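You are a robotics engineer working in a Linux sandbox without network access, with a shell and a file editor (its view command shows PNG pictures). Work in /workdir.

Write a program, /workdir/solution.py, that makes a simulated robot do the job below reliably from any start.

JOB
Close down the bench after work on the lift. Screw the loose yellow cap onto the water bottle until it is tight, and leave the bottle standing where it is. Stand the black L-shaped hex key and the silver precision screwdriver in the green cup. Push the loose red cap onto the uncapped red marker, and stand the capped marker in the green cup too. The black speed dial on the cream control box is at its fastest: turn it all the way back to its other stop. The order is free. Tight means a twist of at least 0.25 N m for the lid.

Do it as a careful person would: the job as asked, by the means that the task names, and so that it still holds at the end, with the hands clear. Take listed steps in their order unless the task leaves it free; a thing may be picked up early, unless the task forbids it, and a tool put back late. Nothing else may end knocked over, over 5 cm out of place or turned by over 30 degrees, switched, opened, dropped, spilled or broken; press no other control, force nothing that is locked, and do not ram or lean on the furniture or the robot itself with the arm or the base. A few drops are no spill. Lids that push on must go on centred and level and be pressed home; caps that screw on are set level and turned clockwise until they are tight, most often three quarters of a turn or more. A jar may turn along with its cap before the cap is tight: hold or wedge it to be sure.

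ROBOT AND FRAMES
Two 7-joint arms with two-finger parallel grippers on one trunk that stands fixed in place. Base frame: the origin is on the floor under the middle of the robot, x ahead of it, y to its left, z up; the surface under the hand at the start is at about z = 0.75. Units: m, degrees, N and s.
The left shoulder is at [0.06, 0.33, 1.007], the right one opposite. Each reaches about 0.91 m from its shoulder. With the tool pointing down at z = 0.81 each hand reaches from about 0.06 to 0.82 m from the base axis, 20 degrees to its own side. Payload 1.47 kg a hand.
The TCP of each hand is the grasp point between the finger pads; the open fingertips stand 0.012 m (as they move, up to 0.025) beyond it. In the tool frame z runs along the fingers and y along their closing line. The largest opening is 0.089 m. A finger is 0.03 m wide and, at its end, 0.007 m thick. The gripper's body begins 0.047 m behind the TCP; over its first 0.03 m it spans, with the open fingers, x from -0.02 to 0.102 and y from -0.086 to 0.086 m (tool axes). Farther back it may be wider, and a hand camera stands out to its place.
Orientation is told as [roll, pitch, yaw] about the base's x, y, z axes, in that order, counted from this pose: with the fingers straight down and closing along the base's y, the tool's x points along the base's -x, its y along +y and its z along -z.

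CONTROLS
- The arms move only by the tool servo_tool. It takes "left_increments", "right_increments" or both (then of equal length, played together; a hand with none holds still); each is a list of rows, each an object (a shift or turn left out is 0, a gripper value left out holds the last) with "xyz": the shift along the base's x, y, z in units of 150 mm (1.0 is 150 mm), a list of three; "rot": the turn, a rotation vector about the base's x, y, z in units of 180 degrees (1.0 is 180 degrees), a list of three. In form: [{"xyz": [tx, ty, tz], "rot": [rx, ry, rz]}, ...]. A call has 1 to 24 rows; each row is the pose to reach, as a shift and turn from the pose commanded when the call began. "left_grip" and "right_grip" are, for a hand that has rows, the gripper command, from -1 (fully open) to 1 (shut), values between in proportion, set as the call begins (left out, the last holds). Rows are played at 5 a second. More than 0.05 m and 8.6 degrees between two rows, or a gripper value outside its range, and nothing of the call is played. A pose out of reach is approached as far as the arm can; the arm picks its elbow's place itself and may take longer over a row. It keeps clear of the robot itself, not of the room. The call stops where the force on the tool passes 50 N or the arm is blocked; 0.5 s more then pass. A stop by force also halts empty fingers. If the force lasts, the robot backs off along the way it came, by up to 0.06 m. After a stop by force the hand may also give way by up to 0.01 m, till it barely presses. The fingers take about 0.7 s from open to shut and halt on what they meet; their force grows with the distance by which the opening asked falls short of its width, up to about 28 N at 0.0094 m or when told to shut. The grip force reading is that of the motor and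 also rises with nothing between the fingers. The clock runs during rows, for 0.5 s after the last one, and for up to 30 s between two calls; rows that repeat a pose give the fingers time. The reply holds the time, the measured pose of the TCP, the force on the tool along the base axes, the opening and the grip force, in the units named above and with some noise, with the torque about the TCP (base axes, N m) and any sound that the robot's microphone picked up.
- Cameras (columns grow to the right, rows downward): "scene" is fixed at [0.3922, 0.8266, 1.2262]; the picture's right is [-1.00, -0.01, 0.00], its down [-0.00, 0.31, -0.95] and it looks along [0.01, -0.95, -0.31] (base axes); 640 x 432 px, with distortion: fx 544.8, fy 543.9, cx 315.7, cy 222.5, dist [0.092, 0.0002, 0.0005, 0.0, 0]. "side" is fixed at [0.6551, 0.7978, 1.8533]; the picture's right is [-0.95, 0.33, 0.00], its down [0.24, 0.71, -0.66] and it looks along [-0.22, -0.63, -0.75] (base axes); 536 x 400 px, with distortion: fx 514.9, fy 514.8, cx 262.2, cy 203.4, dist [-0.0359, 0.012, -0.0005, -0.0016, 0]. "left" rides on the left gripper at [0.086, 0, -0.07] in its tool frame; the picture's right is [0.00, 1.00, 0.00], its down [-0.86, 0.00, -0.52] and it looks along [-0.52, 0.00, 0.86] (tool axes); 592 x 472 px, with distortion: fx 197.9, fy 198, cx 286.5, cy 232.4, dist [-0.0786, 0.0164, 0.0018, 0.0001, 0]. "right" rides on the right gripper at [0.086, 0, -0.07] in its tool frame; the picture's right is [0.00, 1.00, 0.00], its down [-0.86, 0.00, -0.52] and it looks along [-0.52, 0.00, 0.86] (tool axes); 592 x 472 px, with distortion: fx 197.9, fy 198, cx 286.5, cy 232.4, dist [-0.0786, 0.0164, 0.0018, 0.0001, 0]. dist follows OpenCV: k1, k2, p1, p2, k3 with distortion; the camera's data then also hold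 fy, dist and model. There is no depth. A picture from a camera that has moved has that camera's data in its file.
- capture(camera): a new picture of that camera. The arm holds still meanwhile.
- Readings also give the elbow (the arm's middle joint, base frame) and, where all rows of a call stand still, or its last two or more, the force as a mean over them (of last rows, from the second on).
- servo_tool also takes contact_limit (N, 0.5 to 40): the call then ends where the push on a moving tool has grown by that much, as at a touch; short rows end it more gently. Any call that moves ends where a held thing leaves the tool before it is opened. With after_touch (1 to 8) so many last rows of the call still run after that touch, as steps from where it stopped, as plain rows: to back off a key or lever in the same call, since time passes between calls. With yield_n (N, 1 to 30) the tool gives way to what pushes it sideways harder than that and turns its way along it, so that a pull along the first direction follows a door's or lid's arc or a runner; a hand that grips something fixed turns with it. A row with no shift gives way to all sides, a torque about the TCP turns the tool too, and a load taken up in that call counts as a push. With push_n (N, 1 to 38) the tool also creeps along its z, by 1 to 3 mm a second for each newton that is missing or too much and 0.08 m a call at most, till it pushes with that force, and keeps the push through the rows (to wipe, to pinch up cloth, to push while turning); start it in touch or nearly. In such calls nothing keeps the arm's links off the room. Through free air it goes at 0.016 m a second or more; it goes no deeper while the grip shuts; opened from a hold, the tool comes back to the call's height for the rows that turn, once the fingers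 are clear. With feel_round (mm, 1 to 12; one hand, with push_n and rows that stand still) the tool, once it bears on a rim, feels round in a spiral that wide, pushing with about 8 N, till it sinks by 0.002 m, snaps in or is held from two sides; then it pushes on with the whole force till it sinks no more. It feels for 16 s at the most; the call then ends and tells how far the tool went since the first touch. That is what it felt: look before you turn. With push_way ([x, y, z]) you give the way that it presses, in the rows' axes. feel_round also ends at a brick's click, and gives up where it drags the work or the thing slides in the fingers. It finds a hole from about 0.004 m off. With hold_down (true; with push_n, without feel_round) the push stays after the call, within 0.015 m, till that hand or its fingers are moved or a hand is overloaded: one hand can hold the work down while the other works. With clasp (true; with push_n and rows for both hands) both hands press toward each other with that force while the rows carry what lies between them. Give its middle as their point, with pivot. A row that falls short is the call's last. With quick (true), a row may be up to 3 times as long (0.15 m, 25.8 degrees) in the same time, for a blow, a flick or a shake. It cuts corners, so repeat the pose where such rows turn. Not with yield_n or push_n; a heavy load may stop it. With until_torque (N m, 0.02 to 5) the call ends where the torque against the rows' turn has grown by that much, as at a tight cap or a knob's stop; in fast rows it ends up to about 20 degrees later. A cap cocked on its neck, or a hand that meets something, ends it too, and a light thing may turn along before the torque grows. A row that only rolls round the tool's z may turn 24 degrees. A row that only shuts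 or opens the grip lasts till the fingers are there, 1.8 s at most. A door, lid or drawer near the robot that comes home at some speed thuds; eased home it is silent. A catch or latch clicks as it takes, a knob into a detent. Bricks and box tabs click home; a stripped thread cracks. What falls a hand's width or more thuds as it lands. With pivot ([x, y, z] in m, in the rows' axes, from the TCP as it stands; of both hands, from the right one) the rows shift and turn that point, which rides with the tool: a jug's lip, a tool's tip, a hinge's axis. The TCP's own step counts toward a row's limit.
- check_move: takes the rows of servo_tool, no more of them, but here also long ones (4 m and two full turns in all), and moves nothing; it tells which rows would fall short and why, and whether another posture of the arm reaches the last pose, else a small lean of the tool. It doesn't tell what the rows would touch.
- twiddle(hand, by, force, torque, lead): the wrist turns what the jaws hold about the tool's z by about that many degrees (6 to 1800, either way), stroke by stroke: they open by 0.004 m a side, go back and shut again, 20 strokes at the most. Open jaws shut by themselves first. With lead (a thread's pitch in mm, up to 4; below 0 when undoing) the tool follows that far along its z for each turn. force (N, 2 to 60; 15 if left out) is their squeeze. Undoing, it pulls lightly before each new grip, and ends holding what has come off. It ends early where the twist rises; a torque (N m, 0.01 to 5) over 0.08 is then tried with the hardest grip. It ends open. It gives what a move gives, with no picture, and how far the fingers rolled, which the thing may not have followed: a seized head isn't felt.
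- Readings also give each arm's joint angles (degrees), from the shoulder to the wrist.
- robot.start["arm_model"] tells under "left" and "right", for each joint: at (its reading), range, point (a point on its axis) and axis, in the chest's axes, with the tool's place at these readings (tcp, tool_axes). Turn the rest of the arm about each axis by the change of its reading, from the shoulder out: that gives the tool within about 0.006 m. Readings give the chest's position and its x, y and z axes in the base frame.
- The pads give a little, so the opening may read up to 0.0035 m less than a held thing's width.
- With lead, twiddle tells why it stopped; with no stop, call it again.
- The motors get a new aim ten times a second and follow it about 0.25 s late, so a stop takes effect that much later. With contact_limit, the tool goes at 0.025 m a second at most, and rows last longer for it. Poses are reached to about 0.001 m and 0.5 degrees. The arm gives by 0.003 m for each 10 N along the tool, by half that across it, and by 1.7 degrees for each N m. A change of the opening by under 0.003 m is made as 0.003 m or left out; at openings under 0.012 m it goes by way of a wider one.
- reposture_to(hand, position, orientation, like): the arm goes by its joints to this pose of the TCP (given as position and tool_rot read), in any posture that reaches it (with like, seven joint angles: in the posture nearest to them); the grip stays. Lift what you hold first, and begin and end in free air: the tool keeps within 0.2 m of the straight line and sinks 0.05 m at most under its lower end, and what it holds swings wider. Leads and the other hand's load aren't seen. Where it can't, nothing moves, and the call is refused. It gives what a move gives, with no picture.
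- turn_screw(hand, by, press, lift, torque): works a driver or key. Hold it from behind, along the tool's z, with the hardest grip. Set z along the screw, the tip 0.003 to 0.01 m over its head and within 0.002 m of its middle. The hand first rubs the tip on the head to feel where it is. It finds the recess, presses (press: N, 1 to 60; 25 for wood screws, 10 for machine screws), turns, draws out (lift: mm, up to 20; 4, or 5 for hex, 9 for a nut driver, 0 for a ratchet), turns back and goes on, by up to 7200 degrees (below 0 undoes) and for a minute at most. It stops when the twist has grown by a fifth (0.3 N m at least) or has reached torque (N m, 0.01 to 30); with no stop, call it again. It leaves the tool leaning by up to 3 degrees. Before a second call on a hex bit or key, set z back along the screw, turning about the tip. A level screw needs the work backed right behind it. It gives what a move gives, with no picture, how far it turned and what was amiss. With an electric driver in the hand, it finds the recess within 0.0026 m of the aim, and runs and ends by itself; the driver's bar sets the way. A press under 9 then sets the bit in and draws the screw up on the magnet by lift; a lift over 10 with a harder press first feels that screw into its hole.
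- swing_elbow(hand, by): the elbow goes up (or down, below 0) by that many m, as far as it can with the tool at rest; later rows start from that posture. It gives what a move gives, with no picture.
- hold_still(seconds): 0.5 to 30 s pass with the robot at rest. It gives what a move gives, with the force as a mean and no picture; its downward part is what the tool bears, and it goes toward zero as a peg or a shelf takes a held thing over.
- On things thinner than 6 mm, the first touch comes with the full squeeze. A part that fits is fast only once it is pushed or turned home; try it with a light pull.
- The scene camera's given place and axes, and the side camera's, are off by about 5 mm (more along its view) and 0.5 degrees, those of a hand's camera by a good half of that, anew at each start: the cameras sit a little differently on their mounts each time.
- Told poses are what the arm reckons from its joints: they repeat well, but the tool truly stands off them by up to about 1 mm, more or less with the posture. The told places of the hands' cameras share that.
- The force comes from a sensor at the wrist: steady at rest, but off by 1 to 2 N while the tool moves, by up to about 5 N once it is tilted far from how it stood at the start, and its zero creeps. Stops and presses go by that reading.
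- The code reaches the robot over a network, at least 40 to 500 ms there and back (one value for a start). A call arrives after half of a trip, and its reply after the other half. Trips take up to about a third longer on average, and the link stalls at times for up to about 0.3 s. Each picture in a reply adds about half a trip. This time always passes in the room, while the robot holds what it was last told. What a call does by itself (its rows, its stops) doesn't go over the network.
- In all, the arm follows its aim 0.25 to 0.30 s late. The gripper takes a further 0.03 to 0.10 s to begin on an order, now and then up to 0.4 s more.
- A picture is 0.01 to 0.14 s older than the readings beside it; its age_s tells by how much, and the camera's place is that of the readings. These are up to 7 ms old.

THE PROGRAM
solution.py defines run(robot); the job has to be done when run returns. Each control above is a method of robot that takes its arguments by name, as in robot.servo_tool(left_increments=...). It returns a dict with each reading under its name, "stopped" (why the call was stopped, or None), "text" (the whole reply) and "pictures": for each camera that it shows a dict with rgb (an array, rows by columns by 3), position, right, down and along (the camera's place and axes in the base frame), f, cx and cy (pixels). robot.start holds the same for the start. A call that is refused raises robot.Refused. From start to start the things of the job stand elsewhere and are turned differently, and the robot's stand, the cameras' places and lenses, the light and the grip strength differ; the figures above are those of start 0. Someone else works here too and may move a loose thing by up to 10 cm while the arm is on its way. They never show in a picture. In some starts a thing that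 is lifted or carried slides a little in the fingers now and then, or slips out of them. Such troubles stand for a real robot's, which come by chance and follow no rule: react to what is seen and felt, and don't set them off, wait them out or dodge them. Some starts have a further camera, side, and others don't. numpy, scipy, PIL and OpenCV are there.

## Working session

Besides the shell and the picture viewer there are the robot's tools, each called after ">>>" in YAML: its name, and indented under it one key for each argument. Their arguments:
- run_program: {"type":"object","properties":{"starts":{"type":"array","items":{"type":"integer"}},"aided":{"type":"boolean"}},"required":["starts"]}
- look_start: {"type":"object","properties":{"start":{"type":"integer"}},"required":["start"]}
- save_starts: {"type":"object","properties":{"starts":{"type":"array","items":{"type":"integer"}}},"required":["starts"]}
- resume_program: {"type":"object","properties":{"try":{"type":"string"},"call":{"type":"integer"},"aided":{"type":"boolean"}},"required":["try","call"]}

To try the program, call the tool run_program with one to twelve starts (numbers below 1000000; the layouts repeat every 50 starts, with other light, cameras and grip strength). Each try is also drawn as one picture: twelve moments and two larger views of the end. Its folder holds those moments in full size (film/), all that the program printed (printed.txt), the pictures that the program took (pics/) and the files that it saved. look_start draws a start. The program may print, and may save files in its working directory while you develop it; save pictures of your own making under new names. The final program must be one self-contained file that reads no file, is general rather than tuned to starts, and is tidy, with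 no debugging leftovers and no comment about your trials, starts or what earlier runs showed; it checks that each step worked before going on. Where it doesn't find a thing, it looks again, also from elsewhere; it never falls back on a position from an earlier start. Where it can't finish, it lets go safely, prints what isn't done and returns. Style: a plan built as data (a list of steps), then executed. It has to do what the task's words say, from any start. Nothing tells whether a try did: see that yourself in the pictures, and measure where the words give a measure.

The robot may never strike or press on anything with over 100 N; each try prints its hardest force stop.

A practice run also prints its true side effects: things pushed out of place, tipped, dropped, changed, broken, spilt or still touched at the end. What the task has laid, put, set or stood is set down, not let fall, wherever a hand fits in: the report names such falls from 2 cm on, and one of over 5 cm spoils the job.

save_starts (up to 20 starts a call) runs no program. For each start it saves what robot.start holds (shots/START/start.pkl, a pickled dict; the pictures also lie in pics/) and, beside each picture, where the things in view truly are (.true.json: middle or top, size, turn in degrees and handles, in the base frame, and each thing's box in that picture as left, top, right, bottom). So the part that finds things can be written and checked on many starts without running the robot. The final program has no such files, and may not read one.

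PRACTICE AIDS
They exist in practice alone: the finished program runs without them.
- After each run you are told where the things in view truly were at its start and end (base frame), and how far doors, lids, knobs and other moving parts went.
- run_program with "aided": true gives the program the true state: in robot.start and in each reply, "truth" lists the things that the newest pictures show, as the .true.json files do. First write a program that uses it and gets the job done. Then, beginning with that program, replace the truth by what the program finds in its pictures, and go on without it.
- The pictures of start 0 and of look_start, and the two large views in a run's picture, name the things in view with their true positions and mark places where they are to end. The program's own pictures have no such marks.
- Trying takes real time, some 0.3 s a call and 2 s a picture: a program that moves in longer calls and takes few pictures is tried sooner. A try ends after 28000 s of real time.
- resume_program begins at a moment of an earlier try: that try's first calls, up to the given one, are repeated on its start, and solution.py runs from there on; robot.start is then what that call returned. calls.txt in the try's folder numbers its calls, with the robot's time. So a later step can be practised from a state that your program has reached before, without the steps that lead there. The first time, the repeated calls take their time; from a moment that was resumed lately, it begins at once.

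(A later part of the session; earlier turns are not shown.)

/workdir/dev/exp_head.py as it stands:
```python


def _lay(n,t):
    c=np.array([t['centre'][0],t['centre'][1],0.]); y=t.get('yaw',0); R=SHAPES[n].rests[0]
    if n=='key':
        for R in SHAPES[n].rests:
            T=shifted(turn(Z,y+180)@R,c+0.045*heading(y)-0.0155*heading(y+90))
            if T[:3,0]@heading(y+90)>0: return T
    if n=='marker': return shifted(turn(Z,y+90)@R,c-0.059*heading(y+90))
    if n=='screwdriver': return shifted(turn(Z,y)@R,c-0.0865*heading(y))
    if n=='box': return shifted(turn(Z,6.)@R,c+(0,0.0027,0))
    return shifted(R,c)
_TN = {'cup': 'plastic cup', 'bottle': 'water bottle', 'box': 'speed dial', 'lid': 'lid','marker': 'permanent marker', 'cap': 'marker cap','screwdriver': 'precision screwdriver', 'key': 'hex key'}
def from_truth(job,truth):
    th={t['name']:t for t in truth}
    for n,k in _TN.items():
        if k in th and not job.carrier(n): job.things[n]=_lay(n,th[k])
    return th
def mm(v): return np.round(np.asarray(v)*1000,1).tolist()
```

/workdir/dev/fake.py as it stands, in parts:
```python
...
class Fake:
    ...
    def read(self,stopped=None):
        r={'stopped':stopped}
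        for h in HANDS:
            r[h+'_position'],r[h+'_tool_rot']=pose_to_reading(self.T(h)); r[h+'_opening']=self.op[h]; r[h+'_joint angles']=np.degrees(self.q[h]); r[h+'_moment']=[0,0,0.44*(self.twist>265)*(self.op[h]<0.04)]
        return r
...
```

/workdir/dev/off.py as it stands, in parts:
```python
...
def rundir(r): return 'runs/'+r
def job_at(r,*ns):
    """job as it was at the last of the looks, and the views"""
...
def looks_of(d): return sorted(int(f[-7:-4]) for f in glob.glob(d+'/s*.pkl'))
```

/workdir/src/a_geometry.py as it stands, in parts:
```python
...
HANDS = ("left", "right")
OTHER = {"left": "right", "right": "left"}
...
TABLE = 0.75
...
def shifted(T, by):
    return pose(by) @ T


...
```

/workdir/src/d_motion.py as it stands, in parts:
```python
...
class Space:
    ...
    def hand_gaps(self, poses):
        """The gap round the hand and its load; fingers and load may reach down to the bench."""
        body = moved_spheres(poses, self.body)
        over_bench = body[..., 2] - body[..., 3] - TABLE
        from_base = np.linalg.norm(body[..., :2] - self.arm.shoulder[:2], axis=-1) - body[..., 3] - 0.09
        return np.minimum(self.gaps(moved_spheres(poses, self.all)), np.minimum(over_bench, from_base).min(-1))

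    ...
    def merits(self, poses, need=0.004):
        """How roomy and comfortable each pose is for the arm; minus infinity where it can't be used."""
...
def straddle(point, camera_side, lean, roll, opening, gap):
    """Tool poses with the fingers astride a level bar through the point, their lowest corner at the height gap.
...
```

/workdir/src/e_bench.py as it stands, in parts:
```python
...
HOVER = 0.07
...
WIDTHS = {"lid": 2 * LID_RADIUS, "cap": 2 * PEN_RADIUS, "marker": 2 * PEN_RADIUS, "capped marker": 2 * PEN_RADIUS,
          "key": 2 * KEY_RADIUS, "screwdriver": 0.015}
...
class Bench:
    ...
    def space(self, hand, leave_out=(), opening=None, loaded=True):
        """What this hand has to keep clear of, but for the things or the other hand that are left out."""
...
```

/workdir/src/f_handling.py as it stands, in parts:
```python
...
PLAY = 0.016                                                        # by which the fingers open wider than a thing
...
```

```bash
cd /workdir; W=170 dev/L 040_start36 cap_marker 60; echo ....; W=170 dev/L 040_start36 cap_marker 2000 | grep -n "close_in" | tail; cat dev/off.py
```

```text
176  361 cap_marker
176  361  take marker
181  377  close_in right marker
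182  377  refit marker at [400,50,759] err [1.4,-0.3,0] dyaw 0.1
185  381  refit marker at [400,50,759] err [1.2,-0.2,0] dyaw 0.2
188  386  . r 1 rows {right_grip: 1.0} -> [382,49.8,779.8] op 17.6 F [-0.4,0.1,0.4] M [-0.01,-0.03,0] 
190  389  lifted inward [425,75,850]
190  389  take cap
190  389  take cap
190  389  survey
202  404  get_clear left
203  404  NO ROUTE left 1
215  419  get_clear left
216  419  NO ROUTE left 1
216  419  TROUBLE found no way to pick up the cap
216  419 recover
216  419  let_go
216  419  set_down right
223  437  . r 16 rows {cl: 3.0} -> [464.5,-253.5,779.6] op 17.6 F [-1.1,0.1,1.1] M [0.03,-0.17,0.03] ST16 the forc  []
226  439  refit marker at [458,-271,759] err [-0.9,-1.8,-0] dyaw 0.5
226  439 cap_marker
226  439  take marker
228  442  close_in right marker
229  442  refit marker at [458,-270,759] err [-0.8,-1.4,-0] dyaw 0.3
232  446  refit marker at [458,-271,759] err [-0.8,-1.6,-0] dyaw 0.4
235  451  . r 1 rows {right_grip: 1.0} -> [464.5,-255.4,779.1] op 17.6 F [-1.1,0,0.6] M [0.02,-0.17,0.04] 
236  453  take cap
236  453  take cap
236  453  survey
254  482  TROUBLE found no way to pick up the cap
254  482 recover
254  482  let_go
254  482  set_down right
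260  494  . r 16 rows {cl: 3.0} -> [565.7,-282.6,778.9] op 17.6 F [-1.2,0.3,1.2] M [0.01,-0.18,0.04] ST16 the forc  []
263  497  refit marker at [557,-297,759] err [-0.5,-1.6,0] dyaw 0.2
263  497 cap_marker
263  497  take marker
265  500  close_in right marker
266  500  refit marker at [557,-297,759] err [-0.7,-1.8,0] dyaw 0.2
269  504  refit marker at [557,-297,759] err [-0.7,-1.7,0] dyaw 0.1
272  509  . r 1 rows {right_grip: 1.0} -> [565.5,-283.2,779.7] op 17.6 F [-0.9,0.2,0.5] M [-0.01,-0.15,0.05] 
273  511  take cap
273  511  take cap
273  511  survey
291  539  TROUBLE found no way to pick up the cap
291  539 recover
291  539  let_go
291  539  set_down right
297  552  . r 16 rows {cl: 3.0} -> [506.6,-339.8,779.6] op 17.6 F [-1.1,0,0.9] M [-0.03,-0.13,0.05] ST16 the forc  []
300  554  refit marker at [494,-350,759] err [-0.8,-1,0] dyaw -0.2
300  554 cap_marker
300  554  take marker
302  557  close_in right marker
303  557  refit marker at [494,-350,759] err [-0.9,-0.9,0] dyaw -0.2
306  561  refit marker at [494,-350,759] err [-0.8,-0.9,0] dyaw -0.1
309  566  . r 1 rows {right_grip: 1.0} -> [508.8,-338,780] op 17.6 F [-0.8,0,0.8] M [0.01,-0.15,0.03] 
310  568  take cap
310  568  take cap
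310  568  survey
328  596  TROUBLE found no way to pick up the cap
....
38:265  500  close_in right marker
53:302  557  close_in right marker
69:339  615  close_in right marker
84:376  672  close_in right marker
99:417  744  close_in right marker
114:458  811  close_in right marker
130:496  875  close_in right marker
145:533  933  close_in right marker
151:544  955  close_in left cap
158:564  989  close_in left cap
"""Offline: rebuild the job and its views from the pickles of a dev run."""
import sys,pickle,json,glob,time
exec(''.join(open(f).read() for f in sorted(glob.glob('src/[a-z]_*.py'))))
exec(open('dev/exp_head.py').read())
def load(f): return pickle.load(open(f,'rb'))
S0=load('shots/0/start.pkl')
def rundir(r): return 'runs/'+r
def job_at(r,*ns):
    """job as it was at the last of the looks, and the views"""
    ds=[load(rundir(r)+'/s%03d.pkl'%n) for n in ns]; d=ds[-1]
    class R: start={**S0,**d['state']}
    job=Job(R); job.__dict__.update(d['job']); job.rig.state.update(d['state'])
    job.truth={}
    for x in ds: job.truth.update(x['truth'])
    def st(s):
        if len(s)==5: return s
        h,pic,T,p=s; return (h,pic,T,p[:7],p[7:]) if h=='left' else (h,pic,T,p[7:14],p[:7]+p[14:])
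    return job,[job.view(*st(x['stance'])) for x in ds]
def centre(name,T):
    if name=='box': return at(T,(0,-0.0027,0.054))
    if name=='capped marker': return at(T,(0,0,0.059))
    if name=='screwdriver': return at(T,(0,0,0.0865))
    if 'bottle' in name or name=='neck': return at(T,(0,0,0.1065))
    return at(T,SHAPES[name].middle)
_TN.update({'capped marker':'permanent marker','closed bottle':'water bottle','neck':'water bottle'})
def err(job,name,T):
    t=job.truth.get(_TN[name]); return None if t is None or T is None else mm(centre(name,T)-t['centre'])
def cue_image(v):
    m=v.cues(); im=np.zeros(v.rgb.shape,np.float32)
    for k,c in(('steel',(110,110,110)),('pale',(145,145,145)),('red',(0,0,255)),('yellow',(0,255,255)),('green',(0,200,0)),('blue',(255,60,0))): im+=m[k][...,None]*np.array(c)
    im[v.backed==0]=im[v.backed==0]*0.7+(60,50,0); im[v.seen==0]=im[v.seen==0]*0.5+(80,0,80); return im.clip(0,255).astype(np.uint8)
def tile(v,items,size=380,cue=False,focus=0,pad=25):
    """crop round items[focus] with all items=(name,T) drawn"""
    im=cue_image(v) if cue else v.rgb[...,::-1].astype(np.uint8)
    p=v.project(apply(items[focus][1],SHAPES[items[focus][0]].outline)); p=np.clip(p,0,v.rgb.shape[1::-1]); c=(p.min(0)+p.max(0))/2; s=np.ptp(p,axis=0).max()+2*pad; k=size/s
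    M=np.array([[k,0,size/2-k*c[0]],[0,k,size/2-k*c[1]]]); im=cv2.warpAffine(im,M,(size,size),flags=cv2.INTER_CUBIC)
    for j,(n,T) in enumerate(items):
        for piece in pieces_of(n,T):
            if v.depth(piece).min()>0.01:
                q=v.project(piece)@M[:,:2].T+M[:,2]; cv2.polylines(im,[cv2.convexHull(np.round(np.clip(q,-4000,4000)*16).astype(np.int32))],True,[(255,0,255),(255,255,0),(0,255,0)][j%3],1,cv2.LINE_AA,4)
    return im
def sheet(ims,n=4,out='dev/m.png'):
    ims=list(ims)
    while len(ims)%n: ims.append(ims[0]*0)
    cv2.imwrite(out,np.vstack([np.hstack(ims[k:k+n]) for k in range(0,len(ims),n)]))
def truth_of(i):
    th={}
    for f in glob.glob(f'shots/{i}/pics/*.true.json'):
        for t in json.load(open(f))['things']: th[t['name']]=t
    return th
def looks_of(d): return sorted(int(f[-7:-4]) for f in glob.glob(d+'/s*.pkl'))
```

```bash
cd /workdir; W=170 dev/L 040_start31 cap_marker 50; cat src/a_geometry.py
```

```text
165  397 cap_marker
165  397  take marker
171  416  close_in right marker
172  416  refit marker at [449,100,759] err [0.4,-0.1,0] dyaw -0.1
175  421  refit marker at [450,100,759] err [0.6,-0.3,0] dyaw -0.3
178  428  . r 1 rows {right_grip: 1.0} -> [431.1,100,780] op 17.6 F [0,-0.2,0.2] M [0.03,-0.03,0.01] 
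180  430  lifted inward [474,111,850]
180  430  take cap
184  439  close_in left cap
185  439  refit cap at [372,260,773] err [1.8,-1.4,0] tilt 0/0
188  444  refit cap at [371,260,773] err [1.1,-1,0] tilt 0/0
191  450  . l 1 rows {left_grip: 1.0} -> [371.2,260.1,797.8] op 18.7 F [0.1,-0.4,-0.5] M [0.04,0.03,0] 
193  453  lifted inward [446,280,868]
200  471  load marker match 0.81 at [539,-56,850] err [0.3,0.6,-0.5] tilt 67/67 grip [-34.4,0.1,30.4] [0.97,-0,-0.23]
200  471  load cap match 0.95 at [531,46,893] err [-0.4,-0.5,-1.5] tilt 65/67 grip [-1.4,-0,48.4] [0.06,-0.01,-1]
200  471  cap in marker frame [1.1,0.2,148.3] [-0.057,0.03,0.998]
203  474  cap in marker frame [-0.8,0.6,124.6] [0.001,-0,1]
206  476  cap in marker frame [-0.4,0.2,125.9] [0.001,-0.002,1]
207  479  push_cap right left
207  479  gap 34.7
208  484  gap 0.1
209  486  . l 10 rows {push_n: 22,push_way: [0.08,-0.92,-0.38]} -> [535.7,0.4,870.8] op 19.1 F [-4.5,17,8.8] M [-0.29,-0.08,-0.36] None snap []
210  489  . l 6 rows {push_n: 4,push_way: [0.08,-0.92,-0.38]} -> [532.3,9,875.3] op 18.7 F [-1,6.9,3.6] M [-0.07,-0.11,-0.21] 
212  489  load marker match 0.63 at [540,-61,846] err [-0.1,0.5,0] tilt 68/68 grip [-34,0.2,30.1] [0.97,-0,-0.23]
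212  489  load cap match 0.93 at [535,-14,865] err [-1.2,-1.4,-1.6] tilt 66/68 grip [-3.8,0.1,48.4] [0.12,-0.01,-0.99]
212  489  cap in marker frame [2.6,0.1,87.1] [-0.054,0.03,0.998]
212  489  gap -1.9
212  489  keep_capped_marker right left
214  495 stand_in_cup capped marker
214  495  aim_over_cup left
227  522  load capped marker match 0.71 at [405,218,1001] err [0.4,-0.3,0.4] tilt 5/4 grip [-8.8,-0.5,136] [0.08,0,-1]
227  522  refit cup at [401,180,800] err [1.2,-1.8,0] tilt 0/0
240  553  load capped marker match 0.74 at [419,202,1001] err [0.5,0.1,1.9] tilt 5/7 grip [-8.2,-0.2,134.3] [0.08,0,-1]
240  553  refit cup at [402,183,800] err [1.7,0.8,0] tilt 0/0
245  568  . l 14 rows {cl: 2.0} -> [422.5,203.3,890.4] op 18.4 F [-0.4,-0.6,-0.1] M [0.06,-0.01,-0.02] ST11 the force  []
248  573  check_in_cup capped marker left
254  585  refit cup at [401,183,800] err [1.4,1.1,0] tilt 0/0
254  585  in cup capped marker sure 0.69 at [411,192,812] err [-0.1,0.9,-0.8] tilt 2/0
254  585  in cup screwdriver sure 0.77 at [400,167,840] err [0.5,1.4,2.6] tilt 4/90
254  585  in cup key sure 0.48 at [399,180,799] err [-0.7,2.5,1.6] tilt 23/115
254  585 withdraw
257  596 END wall 592 cpu 77
"""Closes down the bench: caps the bottle and the marker, fills the cup, turns the dial back."""
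import copy
import itertools
from dataclasses import dataclass

import cv2
import numpy as np
from scipy import ndimage
from scipy.linalg import block_diag
from scipy.optimize import least_squares
from scipy.spatial import cKDTree
from scipy.spatial.transform import Rotation

HANDS = ("left", "right")
OTHER = {"left": "right", "right": "left"}
SIDE = {"left": 1.0, "right": -1.0}
X, Y, Z = np.eye(3)
TABLE = 0.75
FULL_OPEN = 0.089


class Trouble(Exception):
    """A step did not work; the plan may try it again."""


# ---------------------------------------------------------------- poses (4 x 4, often stacked)

def unit(v):
    v = np.asarray(v, float)
    return v / np.maximum(np.linalg.norm(v, axis=-1, keepdims=True), 1e-12)


def heading(degrees):
    a = np.radians(degrees)
    return np.stack([np.cos(a), np.sin(a), np.zeros_like(a)], -1)


def bearing(v):
    return np.degrees(np.arctan2(v[..., 1], v[..., 0]))


def pose(position=(0.0, 0.0, 0.0), rotation=np.eye(3)):
    position, rotation = np.asarray(position, float), np.asarray(rotation, float)
    T = np.zeros(np.broadcast_shapes(position.shape[:-1], rotation.shape[:-2]) + (4, 4))
    T[..., :3, :3], T[..., :3, 3], T[..., 3, 3] = rotation, position, 1.0
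    return T


def turn(axis, degrees):
    vector = np.radians(np.asarray(degrees, float))[..., None] * np.asarray(axis, float)
    return pose(rotation=Rotation.from_rotvec(vector.reshape(-1, 3)).as_matrix().reshape(vector.shape + (3,)))


def frame(origin, z, x):
    """The pose at origin with its z axis along z and its x axis as near to x as can be."""
    z, x = np.broadcast_arrays(unit(z), np.asarray(x, float))
    y = unit(np.cross(z, x))
    return pose(origin, np.stack([np.cross(y, z), y, z], -1))


def shifted(T, by):
    return pose(by) @ T


def turned(T, point, axis, degrees):
    return pose(point) @ turn(axis, degrees) @ pose(-np.asarray(point)) @ T


def apply(T, points):
    return np.asarray(points, float) @ np.swapaxes(T[..., :3, :3], -1, -2) + T[..., None, :3, 3]


def at(T, point):
    return T[..., :3, :3] @ np.asarray(point, float) + T[..., :3, 3]


def difference(A, B):
    """The shift and the rotation vector that lead from pose A to pose B."""
    spin = B[..., :3, :3] @ np.swapaxes(A[..., :3, :3], -1, -2)
    return B[..., :3, 3] - A[..., :3, 3], Rotation.from_matrix(spin).as_rotvec()


def between(A, B, step=0.04, angle=7.5):
    """Evenly spaced poses from A (left out) to B."""
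    shift, spin = difference(A, B)
    n = int(max(1, np.ceil(np.linalg.norm(shift) / step), np.ceil(np.degrees(np.linalg.norm(spin)) / angle)))
    part = np.arange(1, n + 1)[:, None] / n
    return pose(A[:3, 3] + part * shift, Rotation.from_rotvec(part * spin).as_matrix() @ A[:3, :3])


FINGERS_DOWN = np.diag([-1.0, 1.0, -1.0])


def reading_to_pose(position, angles):
    return pose(position, Rotation.from_euler("xyz", angles, degrees=True).as_matrix() @ FINGERS_DOWN)


def pose_to_reading(T):
    angles = Rotation.from_matrix(T[:3, :3] @ FINGERS_DOWN).as_euler("xyz", degrees=True)
    return T[:3, 3].tolist(), angles.tolist()


def tool(position, camera_side, lean=0.0):
    """A tool pose with its camera toward that bearing and its fingers leaning that far toward it."""
    return pose(position) @ turn(Z, camera_side) @ turn(Y, -np.asarray(lean, float)) @ frame([0, 0, 0], -Z, X)


# ---------------------------------------------------------------- the robot's shape and reach

def fingertip(opening):
    """How far the fingertips stand beyond the TCP; the linkage swings them out as it shuts."""
    return np.sqrt(0.055 ** 2 - (opening / 2 - 0.009) ** 2) - 0.0299


def finger_corners(opening):
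    return np.array([(x, s * (opening / 2 + y), fingertip(opening))
                     for x in (-0.015, 0.015) for s in (-1, 1) for y in (0.0, 0.007)])


def gripper_spheres(opening):
    """Spheres (x, y, z, radius) in the tool frame that fill the hand."""
    tip, half = fingertip(opening), opening / 2
    spheres = [(0.088, 0, -0.078, 0.023), (0.06, 0, -0.105, 0.013), (-0.048, 0, -0.105, 0.024),
               (0, 0, -0.069, 0.025), (0, 0, -0.165, 0.047), (0, 0, -0.205, 0.045), (0, 0, -0.247, 0.05)]
    for s in (-1, 1):
        for x in (-0.011, 0.0, 0.011):
            spheres += [(x, s * (half + 0.0035), tip - 0.004, 0.0045), (x, s * (half + 0.005), tip - 0.016, 0.006),
                        (x, s * (half + 0.006), tip - 0.03, 0.007)]
        spheres += [(0, s * (half + 0.006), tip - 0.046, 0.013), (0, s * (half + 0.029), tip - 0.063, 0.012),
                    (0, s * (half / 2 + 0.036), tip / 2 - 0.076, 0.012), (0, s * 0.03, -0.069, 0.025),
                    (0, s * 0.02, -0.095, 0.034), (0, s * 0.011, -0.127, 0.04)]
    return np.array(spheres)


def moved_spheres(T, spheres):
    centres = apply(T, spheres[:, :3])
    return np.concatenate([centres, np.broadcast_to(spheres[:, 3:], centres.shape[:-1] + (1,))], -1)


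# Spheres that fill the right arm with all joints at zero: the carrying joint, the place from the shoulder, the radius.
ARM_SPHERES = np.array([
    (4, -0.025, 0.03, 0.635, 0.048), (4, -0.025, -0.01, 0.635, 0.048), (4, -0.025, -0.052, 0.635, 0.048),
    (4, -0.025, -0.058, 0.585, 0.042), (4, -0.025, -0.052, 0.535, 0.042), (4, -0.025, -0.012, 0.495, 0.049),
    (3, -0.025, 0.0, 0.45, 0.054), (3, -0.025, -0.008, 0.4, 0.057), (3, -0.015, -0.055, 0.36, 0.054),
    (3, 0.02, -0.075, 0.325, 0.054), (3, 0.052, -0.078, 0.293, 0.056), (2, 0.052, -0.03, 0.293, 0.055),
    (2, 0.052, 0.02, 0.293, 0.055), (2, 0.025, 0.02, 0.245, 0.056), (2, 0.0, 0.0, 0.2, 0.058),
    (1, 0.0, 0.03, 0.15, 0.058), (1, 0.0, 0.08, 0.1, 0.058), (1, 0.0, 0.08, 0.04, 0.06)])


class Arm:
    """Kinematics of one arm; joint vectors are in radians and come in stacks."""

    def __init__(self, start, hand):
        model = start["arm_model"][hand]
        chest = np.array(start["chest position"])
        self.zero = np.radians(model["at"])
        self.low, self.high = np.radians(model["range"]).T
        self.points = np.array(model["point"]) + chest
        self.axes = unit(model["axis"])
        self.cross = np.array([np.cross(np.eye(3), axis) for axis in self.axes])
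        self.tcp = frame(np.array(model["tcp"]) + chest, model["tool_axes"][2], model["tool_axes"][0])
        self.shoulder = self.points[0]
        self.roll = np.sign(self.axes[6] @ self.tcp[:3, 2])         # which way the last joint turns the tool
        self.carriers = ARM_SPHERES[:, 0].astype(int)
        self.flesh = np.linalg.inv(self.motions(np.zeros((1, 7)))[0, self.carriers]) @ pose(
            self.shoulder + ARM_SPHERES[:, 1:4] * (1, -SIDE[hand], 1))

    def motions(self, q):
        """How the link after each joint has moved from where it was at the start."""
        R, t = np.broadcast_to(np.eye(3), (len(q), 3, 3)), np.zeros((len(q), 3))
        turns, shifts = [], []
        for point, K, angle in zip(self.points, self.cross, (q - self.zero).T[..., None, None]):
            moved = R @ point + t
            R = R @ (np.eye(3) + np.sin(angle) * K + (1 - np.cos(angle)) * (K @ K))
            t = moved - R @ point
            turns.append(R)
            shifts.append(t)
        return np.swapaxes(pose(shifts, turns), 0, 1)

    def forward(self, q):
        """The tool poses, and a point on and the direction of each joint's axis."""
        links = self.motions(q)
        points, axes = (np.einsum("njab,jb->nja", links[..., :3, :3], v) for v in (self.points, self.axes))
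        return links[:, -1] @ self.tcp, points + links[..., :3, 3], axes

    def approach(self, q, goals, rounds):
        """Least-norm steps toward the goals, as the servo takes them; also gives what is left."""
        for k in range(rounds + 1):
            T, points, axes = self.forward(q)
            shift, spin = difference(T, goals)
            error = np.hstack([shift, 0.3 * spin])
            if k < rounds:
                J = np.concatenate([np.cross(axes, T[:, None, :3, 3] - points), 0.3 * axes], 2)
                gram = np.swapaxes(J, 1, 2) @ J + 2e-4 * np.eye(6)
                step = (J @ np.linalg.solve(gram, error[..., None]))[..., 0]
                q = q + step * np.minimum(1.0, 0.35 / np.maximum(np.abs(step).max(1, keepdims=True), 1e-9))
        return q, np.linalg.norm(error, axis=1)

    def solve(self, goals):
        """Elbow-up postures for the goals, and how comfortable they are (below zero: not usable)."""
        wrist = goals[:, :3, 3] - 0.25 * goals[:, :3, 2] - self.shoulder
        q = np.tile(np.radians([0.0, 0, 0, 110, 0, 70, 0]), (len(goals), 1))
        q[:, 0] = np.arctan2(wrist[:, 1], wrist[:, 0]) * self.axes[0, 2]
        for _ in range(3):
            T, _, axes = self.forward(q)
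            x, want = T[:, :3, 0], goals[:, :3, 0]
            q[:, 6] += np.arctan2(np.sum(np.cross(x, want) * axes[:, 6], 1), np.sum(x * want, 1))
            q, error = self.approach(q, goals, 6)
        q[:, 6] = (q[:, 6] + np.pi) % (2 * np.pi) - np.pi
        return q, np.where(error < 0.001, self.comfort(q), -1.0)

    def comfort(self, q):
        """The least angle left to a joint's end, or to an elbow or wrist that is straight or folded up."""
        low = np.maximum(self.low + np.radians(5), np.radians([-180, -180, -180, 32, -180, 8, -180]))
        high = np.minimum(self.high - np.radians(5), np.radians([180, 180, 180, 160, 180, 140, 180]))
        return np.minimum(q - low, high - q).min(-1)

    def follow(self, q, path):
        """The postures that the servo passes along a path from q, or None if it would not get through."""
        postures, q = [], q[None]
        for goal in path:
            q, error = self.approach(q, goal[None], 2)
            if error[0] > 0.001:
                q, error = self.approach(q, goal[None], 6)
            if error[0] > 0.002 or np.minimum(q - self.low, self.high - q).min() < np.radians(3):
                return None
            postures.append(q[0])
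        return np.array(postures)

    def link_spheres(self, q):
        """Spheres round the wrist, the forearm and the upper arm."""
        spheres = (self.motions(q)[:, self.carriers] @ self.flesh)[..., 3]
        spheres[..., 3] = ARM_SPHERES[:, 4]
        return spheres
```

```bash
cd /workdir; sed -n 1,113p src/b_shapes.py | grep -n "CUP_\|PEN_\|CAP" | head; cat > dev/capwhy.py <<'E'
exec(open('dev/off.py').read())
r=sys.argv[1]; ls=looks_of(rundir(r)); n=[k for k in ls if k>=int(sys.argv[2])][0]
job,vs=job_at(r,n); print(n,{k:mm(T[:3,3]) for k,T in job.poses().items()},job.held.keys())
T=job.things['cap']; rnd=np.random.default_rng(0); N=20000
side=rnd.uniform(-180,180,N); lean=rnd.uniform(-45,60,N); roll=rnd.uniform(-1,1,N)*0
h=rnd.uniform(0.015,0.035,N)
poses=straddle(T[:3,3],side,lean,0.0,WIDTHS['cap'],TABLE+h)
for hand in HANDS:
  for op in (WIDTHS['cap']+PLAY,WIDTHS['cap']+0.008):
    sp=job.space(hand,['cap',OTHER[hand]],op,loaded=False)
    g=sp.hand_gaps(poses); m=sp.merits(poses); m2=sp.merits(shifted(poses,HOVER*Z))
    print(hand,op,'gap ok',(g>0.004).mean(),'usable',np.isfinite(m).mean(),'hover too',(np.isfinite(m)&np.isfinite(m2)).mean())
    ok=np.isfinite(m)&np.isfinite(m2)
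    for l0 in range(-45,60,10):
        k=(lean>=l0)&(lean<l0+10)
        print('  lean',l0,'gap ok %.2f usable %.2f'%((g[k]>0.004).mean(),ok[k].mean()),'best gap %.1f'%(1e3*g[k].max()),'side %.0f'%side[k][g[k].argmax()])
E
python dev/capwhy.py 040_start36 185; W=170 dev/L 040_start36 "533  933" 60
```

```text
62:CUP_HEIGHT, CUP_FLOOR, CUP_FOOT, CUP_RIM = 0.1, 0.003, 0.027, 0.0365
65:PEN_RADIUS, NECK_RADIUS, BARREL_END, NECK_END, MARKER_LENGTH, CAP_LENGTH = 0.009, 0.006, 0.089, 0.108, 0.118, 0.046
66:CAP_END = BARREL_END + CAP_LENGTH
71:BARREL = [drum("red", 0.0, 0.009, PEN_RADIUS), drum("pale", 0.009, 0.059, PEN_RADIUS),
72:          drum("red", 0.059, 0.064, PEN_RADIUS), drum("pale", 0.064, BARREL_END, PEN_RADIUS)]
84:    "cup": Shape([drum("green", 0.0, CUP_HEIGHT, CUP_FOOT, CUP_RIM, hollow=True)], [UPRIGHT], 0.5),
100:    "cap": Shape([drum("red", 0.0, CAP_LENGTH, PEN_RADIUS)], [UPRIGHT, lying(PEN_RADIUS)]),
101:    "marker": Shape(BARREL + NIB, [lying(PEN_RADIUS)], 0.42),
102:    "capped marker": Shape(BARREL + [drum("red", BARREL_END, CAP_END, PEN_RADIUS),
103:                                     drum("clear", CAP_END - 0.0005, CAP_END, PEN_RADIUS)], [lying(PEN_RADIUS)], 0.42),
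185 {'cap': [319.6, 209.4, 750.0], 'closed bottle': [517.2, 15.1, 750.0], 'box': [691.2, 46.9, 750.0], 'cup': [385.0, 199.4, 750.0], 'marker': [341.4, 49.7, 759.0], 'key': [379.9, 219.4, 755.5], 'screwdriver': [379.6, 191.0, 753.2]} dict_keys([])
left 0.034 gap ok 0.161 usable 0.0198 hover too 0.016
  lean -45 gap ok 0.23 usable 0.01 best gap 15.1 side 174
  lean -35 gap ok 0.17 usable 0.00 best gap 16.3 side 171
  lean -25 gap ok 0.13 usable 0.00 best gap 13.7 side 170
  lean -15 gap ok 0.13 usable 0.00 best gap 12.5 side 171
  lean -5 gap ok 0.12 usable 0.00 best gap 13.1 side 4
  lean 5 gap ok 0.07 usable 0.01 best gap 11.4 side 3
  lean 15 gap ok 0.03 usable 0.00 best gap 7.5 side 7
  lean 25 gap ok 0.12 usable 0.00 best gap 15.0 side -5
  lean 35 gap ok 0.24 usable 0.02 best gap 15.0 side -5
  lean 45 gap ok 0.29 usable 0.07 best gap 15.7 side 7
  lean 55 gap ok 0.32 usable 0.12 best gap 18.0 side 10
left 0.026 gap ok 0.2155 usable 0.0233 hover too 0.02215
  lean -45 gap ok 0.30 usable 0.03 best gap 13.7 side -177
  lean -35 gap ok 0.33 usable 0.00 best gap 14.6 side 171
  lean -25 gap ok 0.15 usable 0.00 best gap 12.1 side 170
  lean -15 gap ok 0.15 usable 0.00 best gap 11.2 side 171
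  lean -5 gap ok 0.12 usable 0.00 best gap 13.1 side 4
  lean 5 gap ok 0.09 usable 0.01 best gap 11.4 side 5
  lean 15 gap ok 0.05 usable 0.00 best gap 7.3 side 7
  lean 25 gap ok 0.29 usable 0.00 best gap 14.6 side -9
  lean 35 gap ok 0.32 usable 0.05 best gap 14.2 side -5
  lean 45 gap ok 0.30 usable 0.08 best gap 15.6 side 7
  lean 55 gap ok 0.33 usable 0.13 best gap 17.9 side 10
right 0.034 gap ok 0.1026 usable 0.0667 hover too 0.0541
  lean -45 gap ok 0.12 usable 0.03 best gap 7.9 side -161
  lean -35 gap ok 0.04 usable 0.02 best gap 7.6 side -171
  lean -25 gap ok 0.10 usable 0.07 best gap 12.7 side 173
  lean -15 gap ok 0.13 usable 0.09 best gap 12.5 side 171
  lean -5 gap ok 0.12 usable 0.12 best gap 13.1 side 4
  lean 5 gap ok 0.07 usable 0.05 best gap 11.4 side 3
  lean 15 gap ok 0.03 usable 0.02 best gap 7.5 side 7
  lean 25 gap ok 0.02 usable 0.01 best gap 7.8 side 6
  lean 35 gap ok 0.13 usable 0.04 best gap 8.9 side 22
  lean 45 gap ok 0.20 usable 0.07 best gap 11.3 side 23
  lean 55 gap ok 0.24 usable 0.08 best gap 14.7 side 18
right 0.026 gap ok 0.1413 usable 0.08285 hover too 0.0627
  lean -45 gap ok 0.16 usable 0.04 best gap 9.7 side 104
  lean -35 gap ok 0.14 usable 0.05 best gap 7.6 side -171
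  lean -25 gap ok 0.12 usable 0.07 best gap 11.4 side 173
  lean -15 gap ok 0.15 usable 0.09 best gap 11.2 side 171
  lean -5 gap ok 0.12 usable 0.12 best gap 13.1 side 4
  lean 5 gap ok 0.09 usable 0.06 best gap 11.4 side 5
  lean 15 gap ok 0.05 usable 0.02 best gap 7.3 side 7
  lean 25 gap ok 0.14 usable 0.04 best gap 7.9 side 54
  lean 35 gap ok 0.18 usable 0.05 best gap 9.8 side 22
  lean 45 gap ok 0.21 usable 0.08 best gap 12.3 side 23
  lean 55 gap ok 0.25 usable 0.09 best gap 15.1 side 20
533  933  close_in right marker
534  933  refit marker at [600,-266,759] err [-0.2,1.4,0] dyaw 0.7
537  937  refit marker at [600,-266,759] err [-0.1,1.2,0] dyaw 0.8
540  942  . r 1 rows {right_grip: 1.0} -> [602.6,-282.4,779.9] op 17.6 F [0.5,0.1,0.1] M [0.03,0.07,0.01] 
541  944  take cap
541  944  take cap
544  955  close_in left cap
545  955  refit cap at [321,210,773] err [1.4,-0.7,0] tilt 0/0
548  959  refit cap at [320,210,773] err [0.2,-0.9,0] tilt 0/0
551  964  . l 1 rows {left_grip: 1.0} -> [314.7,210,799.9] op 20.0 F [0,0.3,0.3] M [-0.03,0.01,0.02] 
552  966  set_down left
559  982  . l 16 rows {cl: 3.0} -> [450.1,-253.9,798.9] op 20.0 F [0.3,0.1,1] M [-0.04,0.07,0.01] ST16 the force  []
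562  985  refit cap at [442,-250,773] err [-2.1,0.8,-0] tilt 0/0
564  989  close_in left cap
565  989  refit cap at [443,-251,773] err [-1,0.4,-0] tilt 0/0
568  993  refit cap at [444,-250,773] err [-0.2,0.8,-0] tilt 0/0
571  998  . l 1 rows {left_grip: 1.0} -> [443.6,-250.6,798.2] op 18.0 F [0,0.4,0.3] M [-0.06,0.01,0.03] 
582  1024  load marker match 0.79 at [503,242,855] err [0.8,0.7,1.3] tilt 69/68 grip [-45.1,0.4,12.6] [0.99,-0.01,0.14]
582  1024  load cap match 0.88 at [537,347,890] err [0.6,-1.2,-0] tilt 72/71 grip [-0.7,0.5,45.1] [-0.04,-0,-1]
582  1024  cap in marker frame [0.5,-7.7,151.5] [0.032,-0.047,0.998]
585  1026  cap in marker frame [0.7,0.1,125] [-0,0.002,1]
588  1028  cap in marker frame [-0.1,-0.3,125.7] [-0,0.002,1]
589  1029  push_cap right left
589  1029  gap 35.7
590  1034  gap -0.4
591  1037  . l 10 rows {push_n: 22,push_way: [-0.3,-0.89,-0.35]} -> [523.9,295.7,875.9] op 18.0 F [9.3,19,1.6] M [0.16,-0.08,0.07] None snap []
592  1039  . l 6 rows {push_n: 4,push_way: [-0.3,-0.89,-0.35]} -> [525.9,301,880] op 18.0 F [2.5,6.7,0.6] M [0.26,-0.18,0.17] 
594  1039  load marker match 0.75 at [502,238,853] err [0,1.2,1.6] tilt 68/67 grip [-44.6,0.4,14.7] [1,-0.01,0.1]
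594  1039  load cap match 0.84 at [517,281,872] err [-0.6,-1.6,-0.4] tilt 68/68 grip [-2,0.5,45.9] [0.04,-0.01,-1]
594  1039  cap in marker frame [0.8,0.3,85.6] [-0.06,-0.009,0.998]
594  1039  gap -3.4
594  1039  keep_capped_marker right left
596  1043 stand_in_cup capped marker
596  1043  aim_over_cup left
608  1065  load capped marker match 0.75 at [407,220,1001] err [-0.2,-0,1.5] tilt 8/9 grip [-1.5,0.1,133.6] [0.01,-0,-1]
608  1065  refit cup at [386,199,800] err [0.8,-2.1,0] tilt 0/0
619  1084  load capped marker match 0.74 at [410,212,1001] err [-0.8,-0.5,2.7] tilt 5/5 grip [-0.5,-0.1,132.5] [0.01,0,-1]
619  1084  refit cup at [385,200,800] err [-0,-1,0] tilt 0/0
624  1096  . l 14 rows {cl: 2.0} -> [408.3,212.4,893.9] op 18.0 F [0.1,0.4,1.5] M [-0.03,-0.02,0.02] ST7 the force  []
627  1100  check_in_cup capped marker left
633  1111  refit cup at [385,199,800] err [-0.3,-2.1,0] tilt 0/0
633  1111  in cup capped marker sure 0.48 at [390,200,810] err [-11.1,-15.3,-8.1] tilt 26/6
633  1111  in cup screwdriver sure 0.08 at [383,186,840] err [3.9,-1.8,2.6] tilt 3/90
633  1111  in cup key sure 0.28 at [393,215,801] err [1.1,-4.1,0.1] tilt 6/84
633  1111 withdraw
636  1121 END wall 1324 cpu 165
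```

```bash
cd /workdir; cat dev/fake.py; cat dev/exp_head.py; cat dev/ed.py; ls shots; nproc
```

```text
"""Kinematic stand-in for the robot, with true poses in place of pictures: tests the planning only."""
import sys,pickle,json,glob,time,traceback
exec(''.join(open(f).read() for f in sorted(glob.glob('src/[a-z]_*.py'))))
S0=pickle.load(open('shots/0/start.pkl','rb'))
def truth_of(i):
    th={}
    for f in glob.glob(f'shots/{i}/pics/*.true.json'):
        for t in json.load(open(f))['things']: th[t['name']]=t
    return th
def lay(n,c,y,rest=0):
    c=np.array([c[0],c[1],0.]); R=SHAPES[n].rests[rest]
    if n=='key':
        T=shifted(turn(Z,y+180)@R,c+0.045*heading(y)-0.0155*heading(y+90))
        return T if rest or T[:3,0]@heading(y+90)>0 else lay(n,c,y,1)
    if n=='marker': return shifted(turn(Z,y+90)@R,c-0.059*heading(y+90))
    if n=='screwdriver': return shifted(turn(Z,y)@R,c-0.0865*heading(y))
    if n=='box': return shifted(turn(Z,6.)@R,c+(0,0.0027,0))
    return shifted(R,c)
def layout(i):
    rng=np.random.default_rng(i)
    if i<30:
        th=truth_of(i); off=np.array(th['marker cap']['centre'][:2])-(0.37,0.261)
    else: off=np.array([rng.choice([-.05,0,.05]),rng.choice([0,-.05,-.1])])
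    W={n:lay(n,np.array(p)+off,-90) for n,p in dict(marker=(.449,.1),cap=(.37,.261),lid=(.65,-.1),box=(.742,.097)).items()}
    clutter=np.concatenate([block('',(x+off[0]-.024,x+off[0]+.024),(y+off[1]-.024,y+off[1]+.024),(TABLE+.015,TABLE+h)).spheres[:,:3] for x,y,h in((.65,.3,.075),(.73,.315,.09),(.81,.3,.11))])
    if i<30:
        for n,t in dict(cup='plastic cup',bottle='water bottle',key='hex key',screwdriver='precision screwdriver').items(): W[n]=lay(n,th[t]['centre'],th[t]['yaw'])
    else:
        for n,(x0,x1,y0,y1),g in(('bottle',(.36,.58,-.22,.24),.03),('cup',(.4,.6,-.1,.35),.026),('key',(.34,.58,.02,.52),.025),('screwdriver',(.35,.6,-.38,-.08),.025)):
            while True:
                T=lay(n,rng.uniform((x0,y0),(x1,y1))+off,rng.uniform(-180,180))
                pts=np.concatenate([apply(V,SHAPES[m].spheres[:,:3]) for m,V in W.items()]+[clutter])[:,:2]
                if cKDTree(pts).query(apply(T,SHAPES[n].spheres[:,:3])[:,:2])[0].min()>g+0.008: break
            W[n]=T
    return W,clutter
class Fake:
    class Refused(Exception): pass
    def __init__(self):
        self.start=dict(S0); self.arms={h:Arm(S0,h) for h in HANDS}; self.q={h:np.radians(S0[h+'_joint angles']) for h in HANDS}
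        self.op={h:FULL_OPEN for h in HANDS}; self.n=self.rows=0; self.width=0; self.twist=0; self.start.update(self.read()); self.worst=0
    def T(self,h): return self.arms[h].forward(self.q[h][None])[0][0]
    def read(self,stopped=None):
        r={'stopped':stopped}
        for h in HANDS:
            r[h+'_position'],r[h+'_tool_rot']=pose_to_reading(self.T(h)); r[h+'_opening']=self.op[h]; r[h+'_joint angles']=np.degrees(self.q[h]); r[h+'_moment']=[0,0,0.44*(self.twist>265)*(self.op[h]<0.04)]
        return r
    def capture(self,camera): return {'pictures':S0['pictures']}
    def check_move(self,**k): return {}
    def hold_still(self,seconds): return self.read()
    def reposture_to(self,hand,position,orientation,like): self.q[hand]=np.radians(like); self.jumps=getattr(self,'jumps',0)+1; return self.read()
    def servo_tool(self,**k):
        self.n+=1; h='left' if 'left_increments' in k else 'right'; T0=last=self.T(h); arm=self.arms[h]
        if h+'_grip' in k: self.op[h]=(1-k[h+'_grip'])/2*FULL_OPEN or self.width
        for row in k[h+'_increments']:
            T=pose(T0[:3,3]+0.15*np.array(row['xyz']),Rotation.from_rotvec(np.pi*np.array(row['rot'])).as_matrix()@T0[:3,:3]); self.rows+=1
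            a,b=difference(last,T); assert np.linalg.norm(a)<0.05 and np.degrees(np.linalg.norm(b))<8.6,('row too long',a,b); last=T
            q,e=arm.approach(self.q[h][None],T[None],4); self.q[h]=np.clip(q[0],arm.low,arm.high)
            err=np.linalg.norm(difference(self.T(h),T)[0])+.3*np.linalg.norm(difference(self.T(h),T)[1])
            if err>0.003 and not self.worst: self.worst=1; print('   SHORT',h,np.degrees(q[0]).round(),[f.name for f in traceback.extract_stack()[3:-2]])
            if 'push_n' in k and 'until_torque' in k:
                self.twist+=8
                if self.twist>265: return self.read('torque')
        return self.read()
def stub(robot,W,clutter,log):
    def survey(s,*a):
        if s.top is None:
            s.first_views=None; s.lookout_stances(LOOKOUTS[0]); s.lookout_stances(LOOKOUTS[1]); s.top=np.array([(W['cap'][0,3]-.07,-1),(1.2,-1),(1.2,1),(W['cap'][0,3]-.07,1)]); s.things=dict(W); s.clutter=clutter
    Bench.survey=survey; Bench.stance=lambda s,h,p:None; Bench.look=lambda s,h:1; Bench.refit=lambda s,n,v,*a:s.things[n]; Bench.notice_changes=lambda *a:0
    Bench.refit_load=lambda *a:1.0; Job.refit_bottle=lambda s,v:s.things['bottle']; Bench.without_others=lambda s,v,*a:v
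    Job.without_ring=lambda s,v:v; globals()["patches_of"]=lambda *a:[1]; Job.lid_on_neck=lambda s:s.things.get('lid'); Job.sits_well=lambda s,T:True
    def rd(s,h): s.nd=getattr(s,'nd',0)+1; s.dial=s.dial if s.nd<2 else 35; return True
    Job.read_dial=rd; robot.start['heard']='snap'; Job.push_cap=lambda s,m,c,feel:s.shift(c,-0.036*s.carried(m)[:3,2]) or True
    Job.look_at_cap=lambda s,m,c,afresh:(s.carried(m),s.carried(c)); Job.find_in_cup=lambda s,n,*a:(1.0,s.in_cup[n])
    class V:
        def cover(s,*a): return np.zeros((9,9),np.uint8)
        def unglared(s,*a): return s
    Bench.look=lambda s,h:V(); globals()['cup_evidence']=lambda *a:np.zeros((3,9,9))
    g=globals(); g['match_of']=lambda *a:1.0; g['refine']=lambda sh,T,*a,**k:T
    def wrap(cls,name,before=None,after=None):
        f=ORIG.setdefault(name,getattr(cls,name))
        def w(s,*a,**k):
            if before: before(s,*a)
            r=f(s,*a,**k)
            if after: after(s,r,*a)
            return r
        setattr(cls,name,w)
    def setw(w): robot.width=w
    wrap(Handler,'close_in',lambda s,h,n,g:setw(WIDTHS[n]),lambda s,r,h,n,g:log.append('%s:%s%d/%.0f'%(n[:4],h[0],np.degrees(np.arccos(min(1,-s.rig.pose(h)[2,2]))),1e3*s.space(h,[n]).hand_gaps(s.rig.pose(h)))))
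    wrap(Job,'hold_bottle',lambda *a:setw(0.062),lambda s,r,h:log.append('hold:%s%d'%(h[0],bearing(s.rig.pose(h)[:3,2]))))
    wrap(Job,'grip_lid',lambda *a:setw(0.032),lambda *a:log.append('+')); wrap(Handler,'set_down',lambda s,h,*a:log.append('RELAY'))
    wrap(Job,'dial_strokes',None,lambda s,r,h:len(r[0]) and log.append('dial:%s%d,%d'%(h[0],np.degrees(np.arccos(-r[0][0,0,2,2])),r[2][0])))
    wrap(Job,"aim_over_cup",None,lambda s,r,h,*a:r is not None and log.append('cup:%s%d/%.0f'%(h[0],np.degrees(np.arccos(-r[2,2])),1e3*s.space(h,loaded=False,opening=s.rig.opening(h)+.01).hand_gaps(r))))
    wrap(Handler,'slide',None,lambda s,r,h:log.append('SLID' if r else 'NOSLIDE')); wrap(Bench,'watch',None,lambda s,r,*a:r is None and log.append('NOWATCH'))
    wrap(Handler,'lift_inward',None,lambda s,r,h:log.append('in%s%.0f'%('+' if r else '-',100*inset(s.top,apply(s.carried(h),SHAPES[s.held[h][0]].outline)).min())))
ORIG={}
if __name__=='__main__':
    import io,contextlib
    for i in eval(sys.argv[1]):
        W,clutter=layout(i); robot=Fake(); log=[]; stub(robot,W,clutter,log); t0=time.time(); out=io.StringIO()
        with contextlib.redirect_stdout(out): run(robot)
        print(i,'%.0fs %dc %dr %dj'%(time.time()-t0,robot.n,robot.rows,getattr(robot,'jumps',0)),' '.join(log))
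        for l in dict.fromkeys(out.getvalue().splitlines()):
            if not l.startswith('done'): print('    ',l)
        sys.stdout.flush()


def _lay(n,t):
    c=np.array([t['centre'][0],t['centre'][1],0.]); y=t.get('yaw',0); R=SHAPES[n].rests[0]
    if n=='key':
        for R in SHAPES[n].rests:
            T=shifted(turn(Z,y+180)@R,c+0.045*heading(y)-0.0155*heading(y+90))
            if T[:3,0]@heading(y+90)>0: return T
    if n=='marker': return shifted(turn(Z,y+90)@R,c-0.059*heading(y+90))
    if n=='screwdriver': return shifted(turn(Z,y)@R,c-0.0865*heading(y))
    if n=='box': return shifted(turn(Z,6.)@R,c+(0,0.0027,0))
    return shifted(R,c)
_TN = {'cup': 'plastic cup', 'bottle': 'water bottle', 'box': 'speed dial', 'lid': 'lid','marker': 'permanent marker', 'cap': 'marker cap','screwdriver': 'precision screwdriver', 'key': 'hex key'}
def from_truth(job,truth):
    th={t['name']:t for t in truth}
    for n,k in _TN.items():
        if k in th and not job.carrier(n): job.things[n]=_lay(n,th[k])
    return th
def mm(v): return np.round(np.asarray(v)*1000,1).tolist()
def sub(f,a,b,n=1):
    s=open('/workdir/src/'+f).read(); assert s.count(a)>=1,(f,a); assert n!=1 or s.count(a)==1,(f,a,s.count(a)); open('/workdir/src/'+f,'w').write(s.replace(a,b))
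def between_marks(f,a,b,new):
    s=open('/workdir/src/'+f).read(); i=s.index(a); j=s.index(b,i); open('/workdir/src/'+f,'w').write(s[:i]+new+s[j:])
0
1
10
11
12
13
14
15
16
17
18
19
2
20
21
22
23
24
25
26
27
28
29
3
4
5
6
7
8
9
2
```

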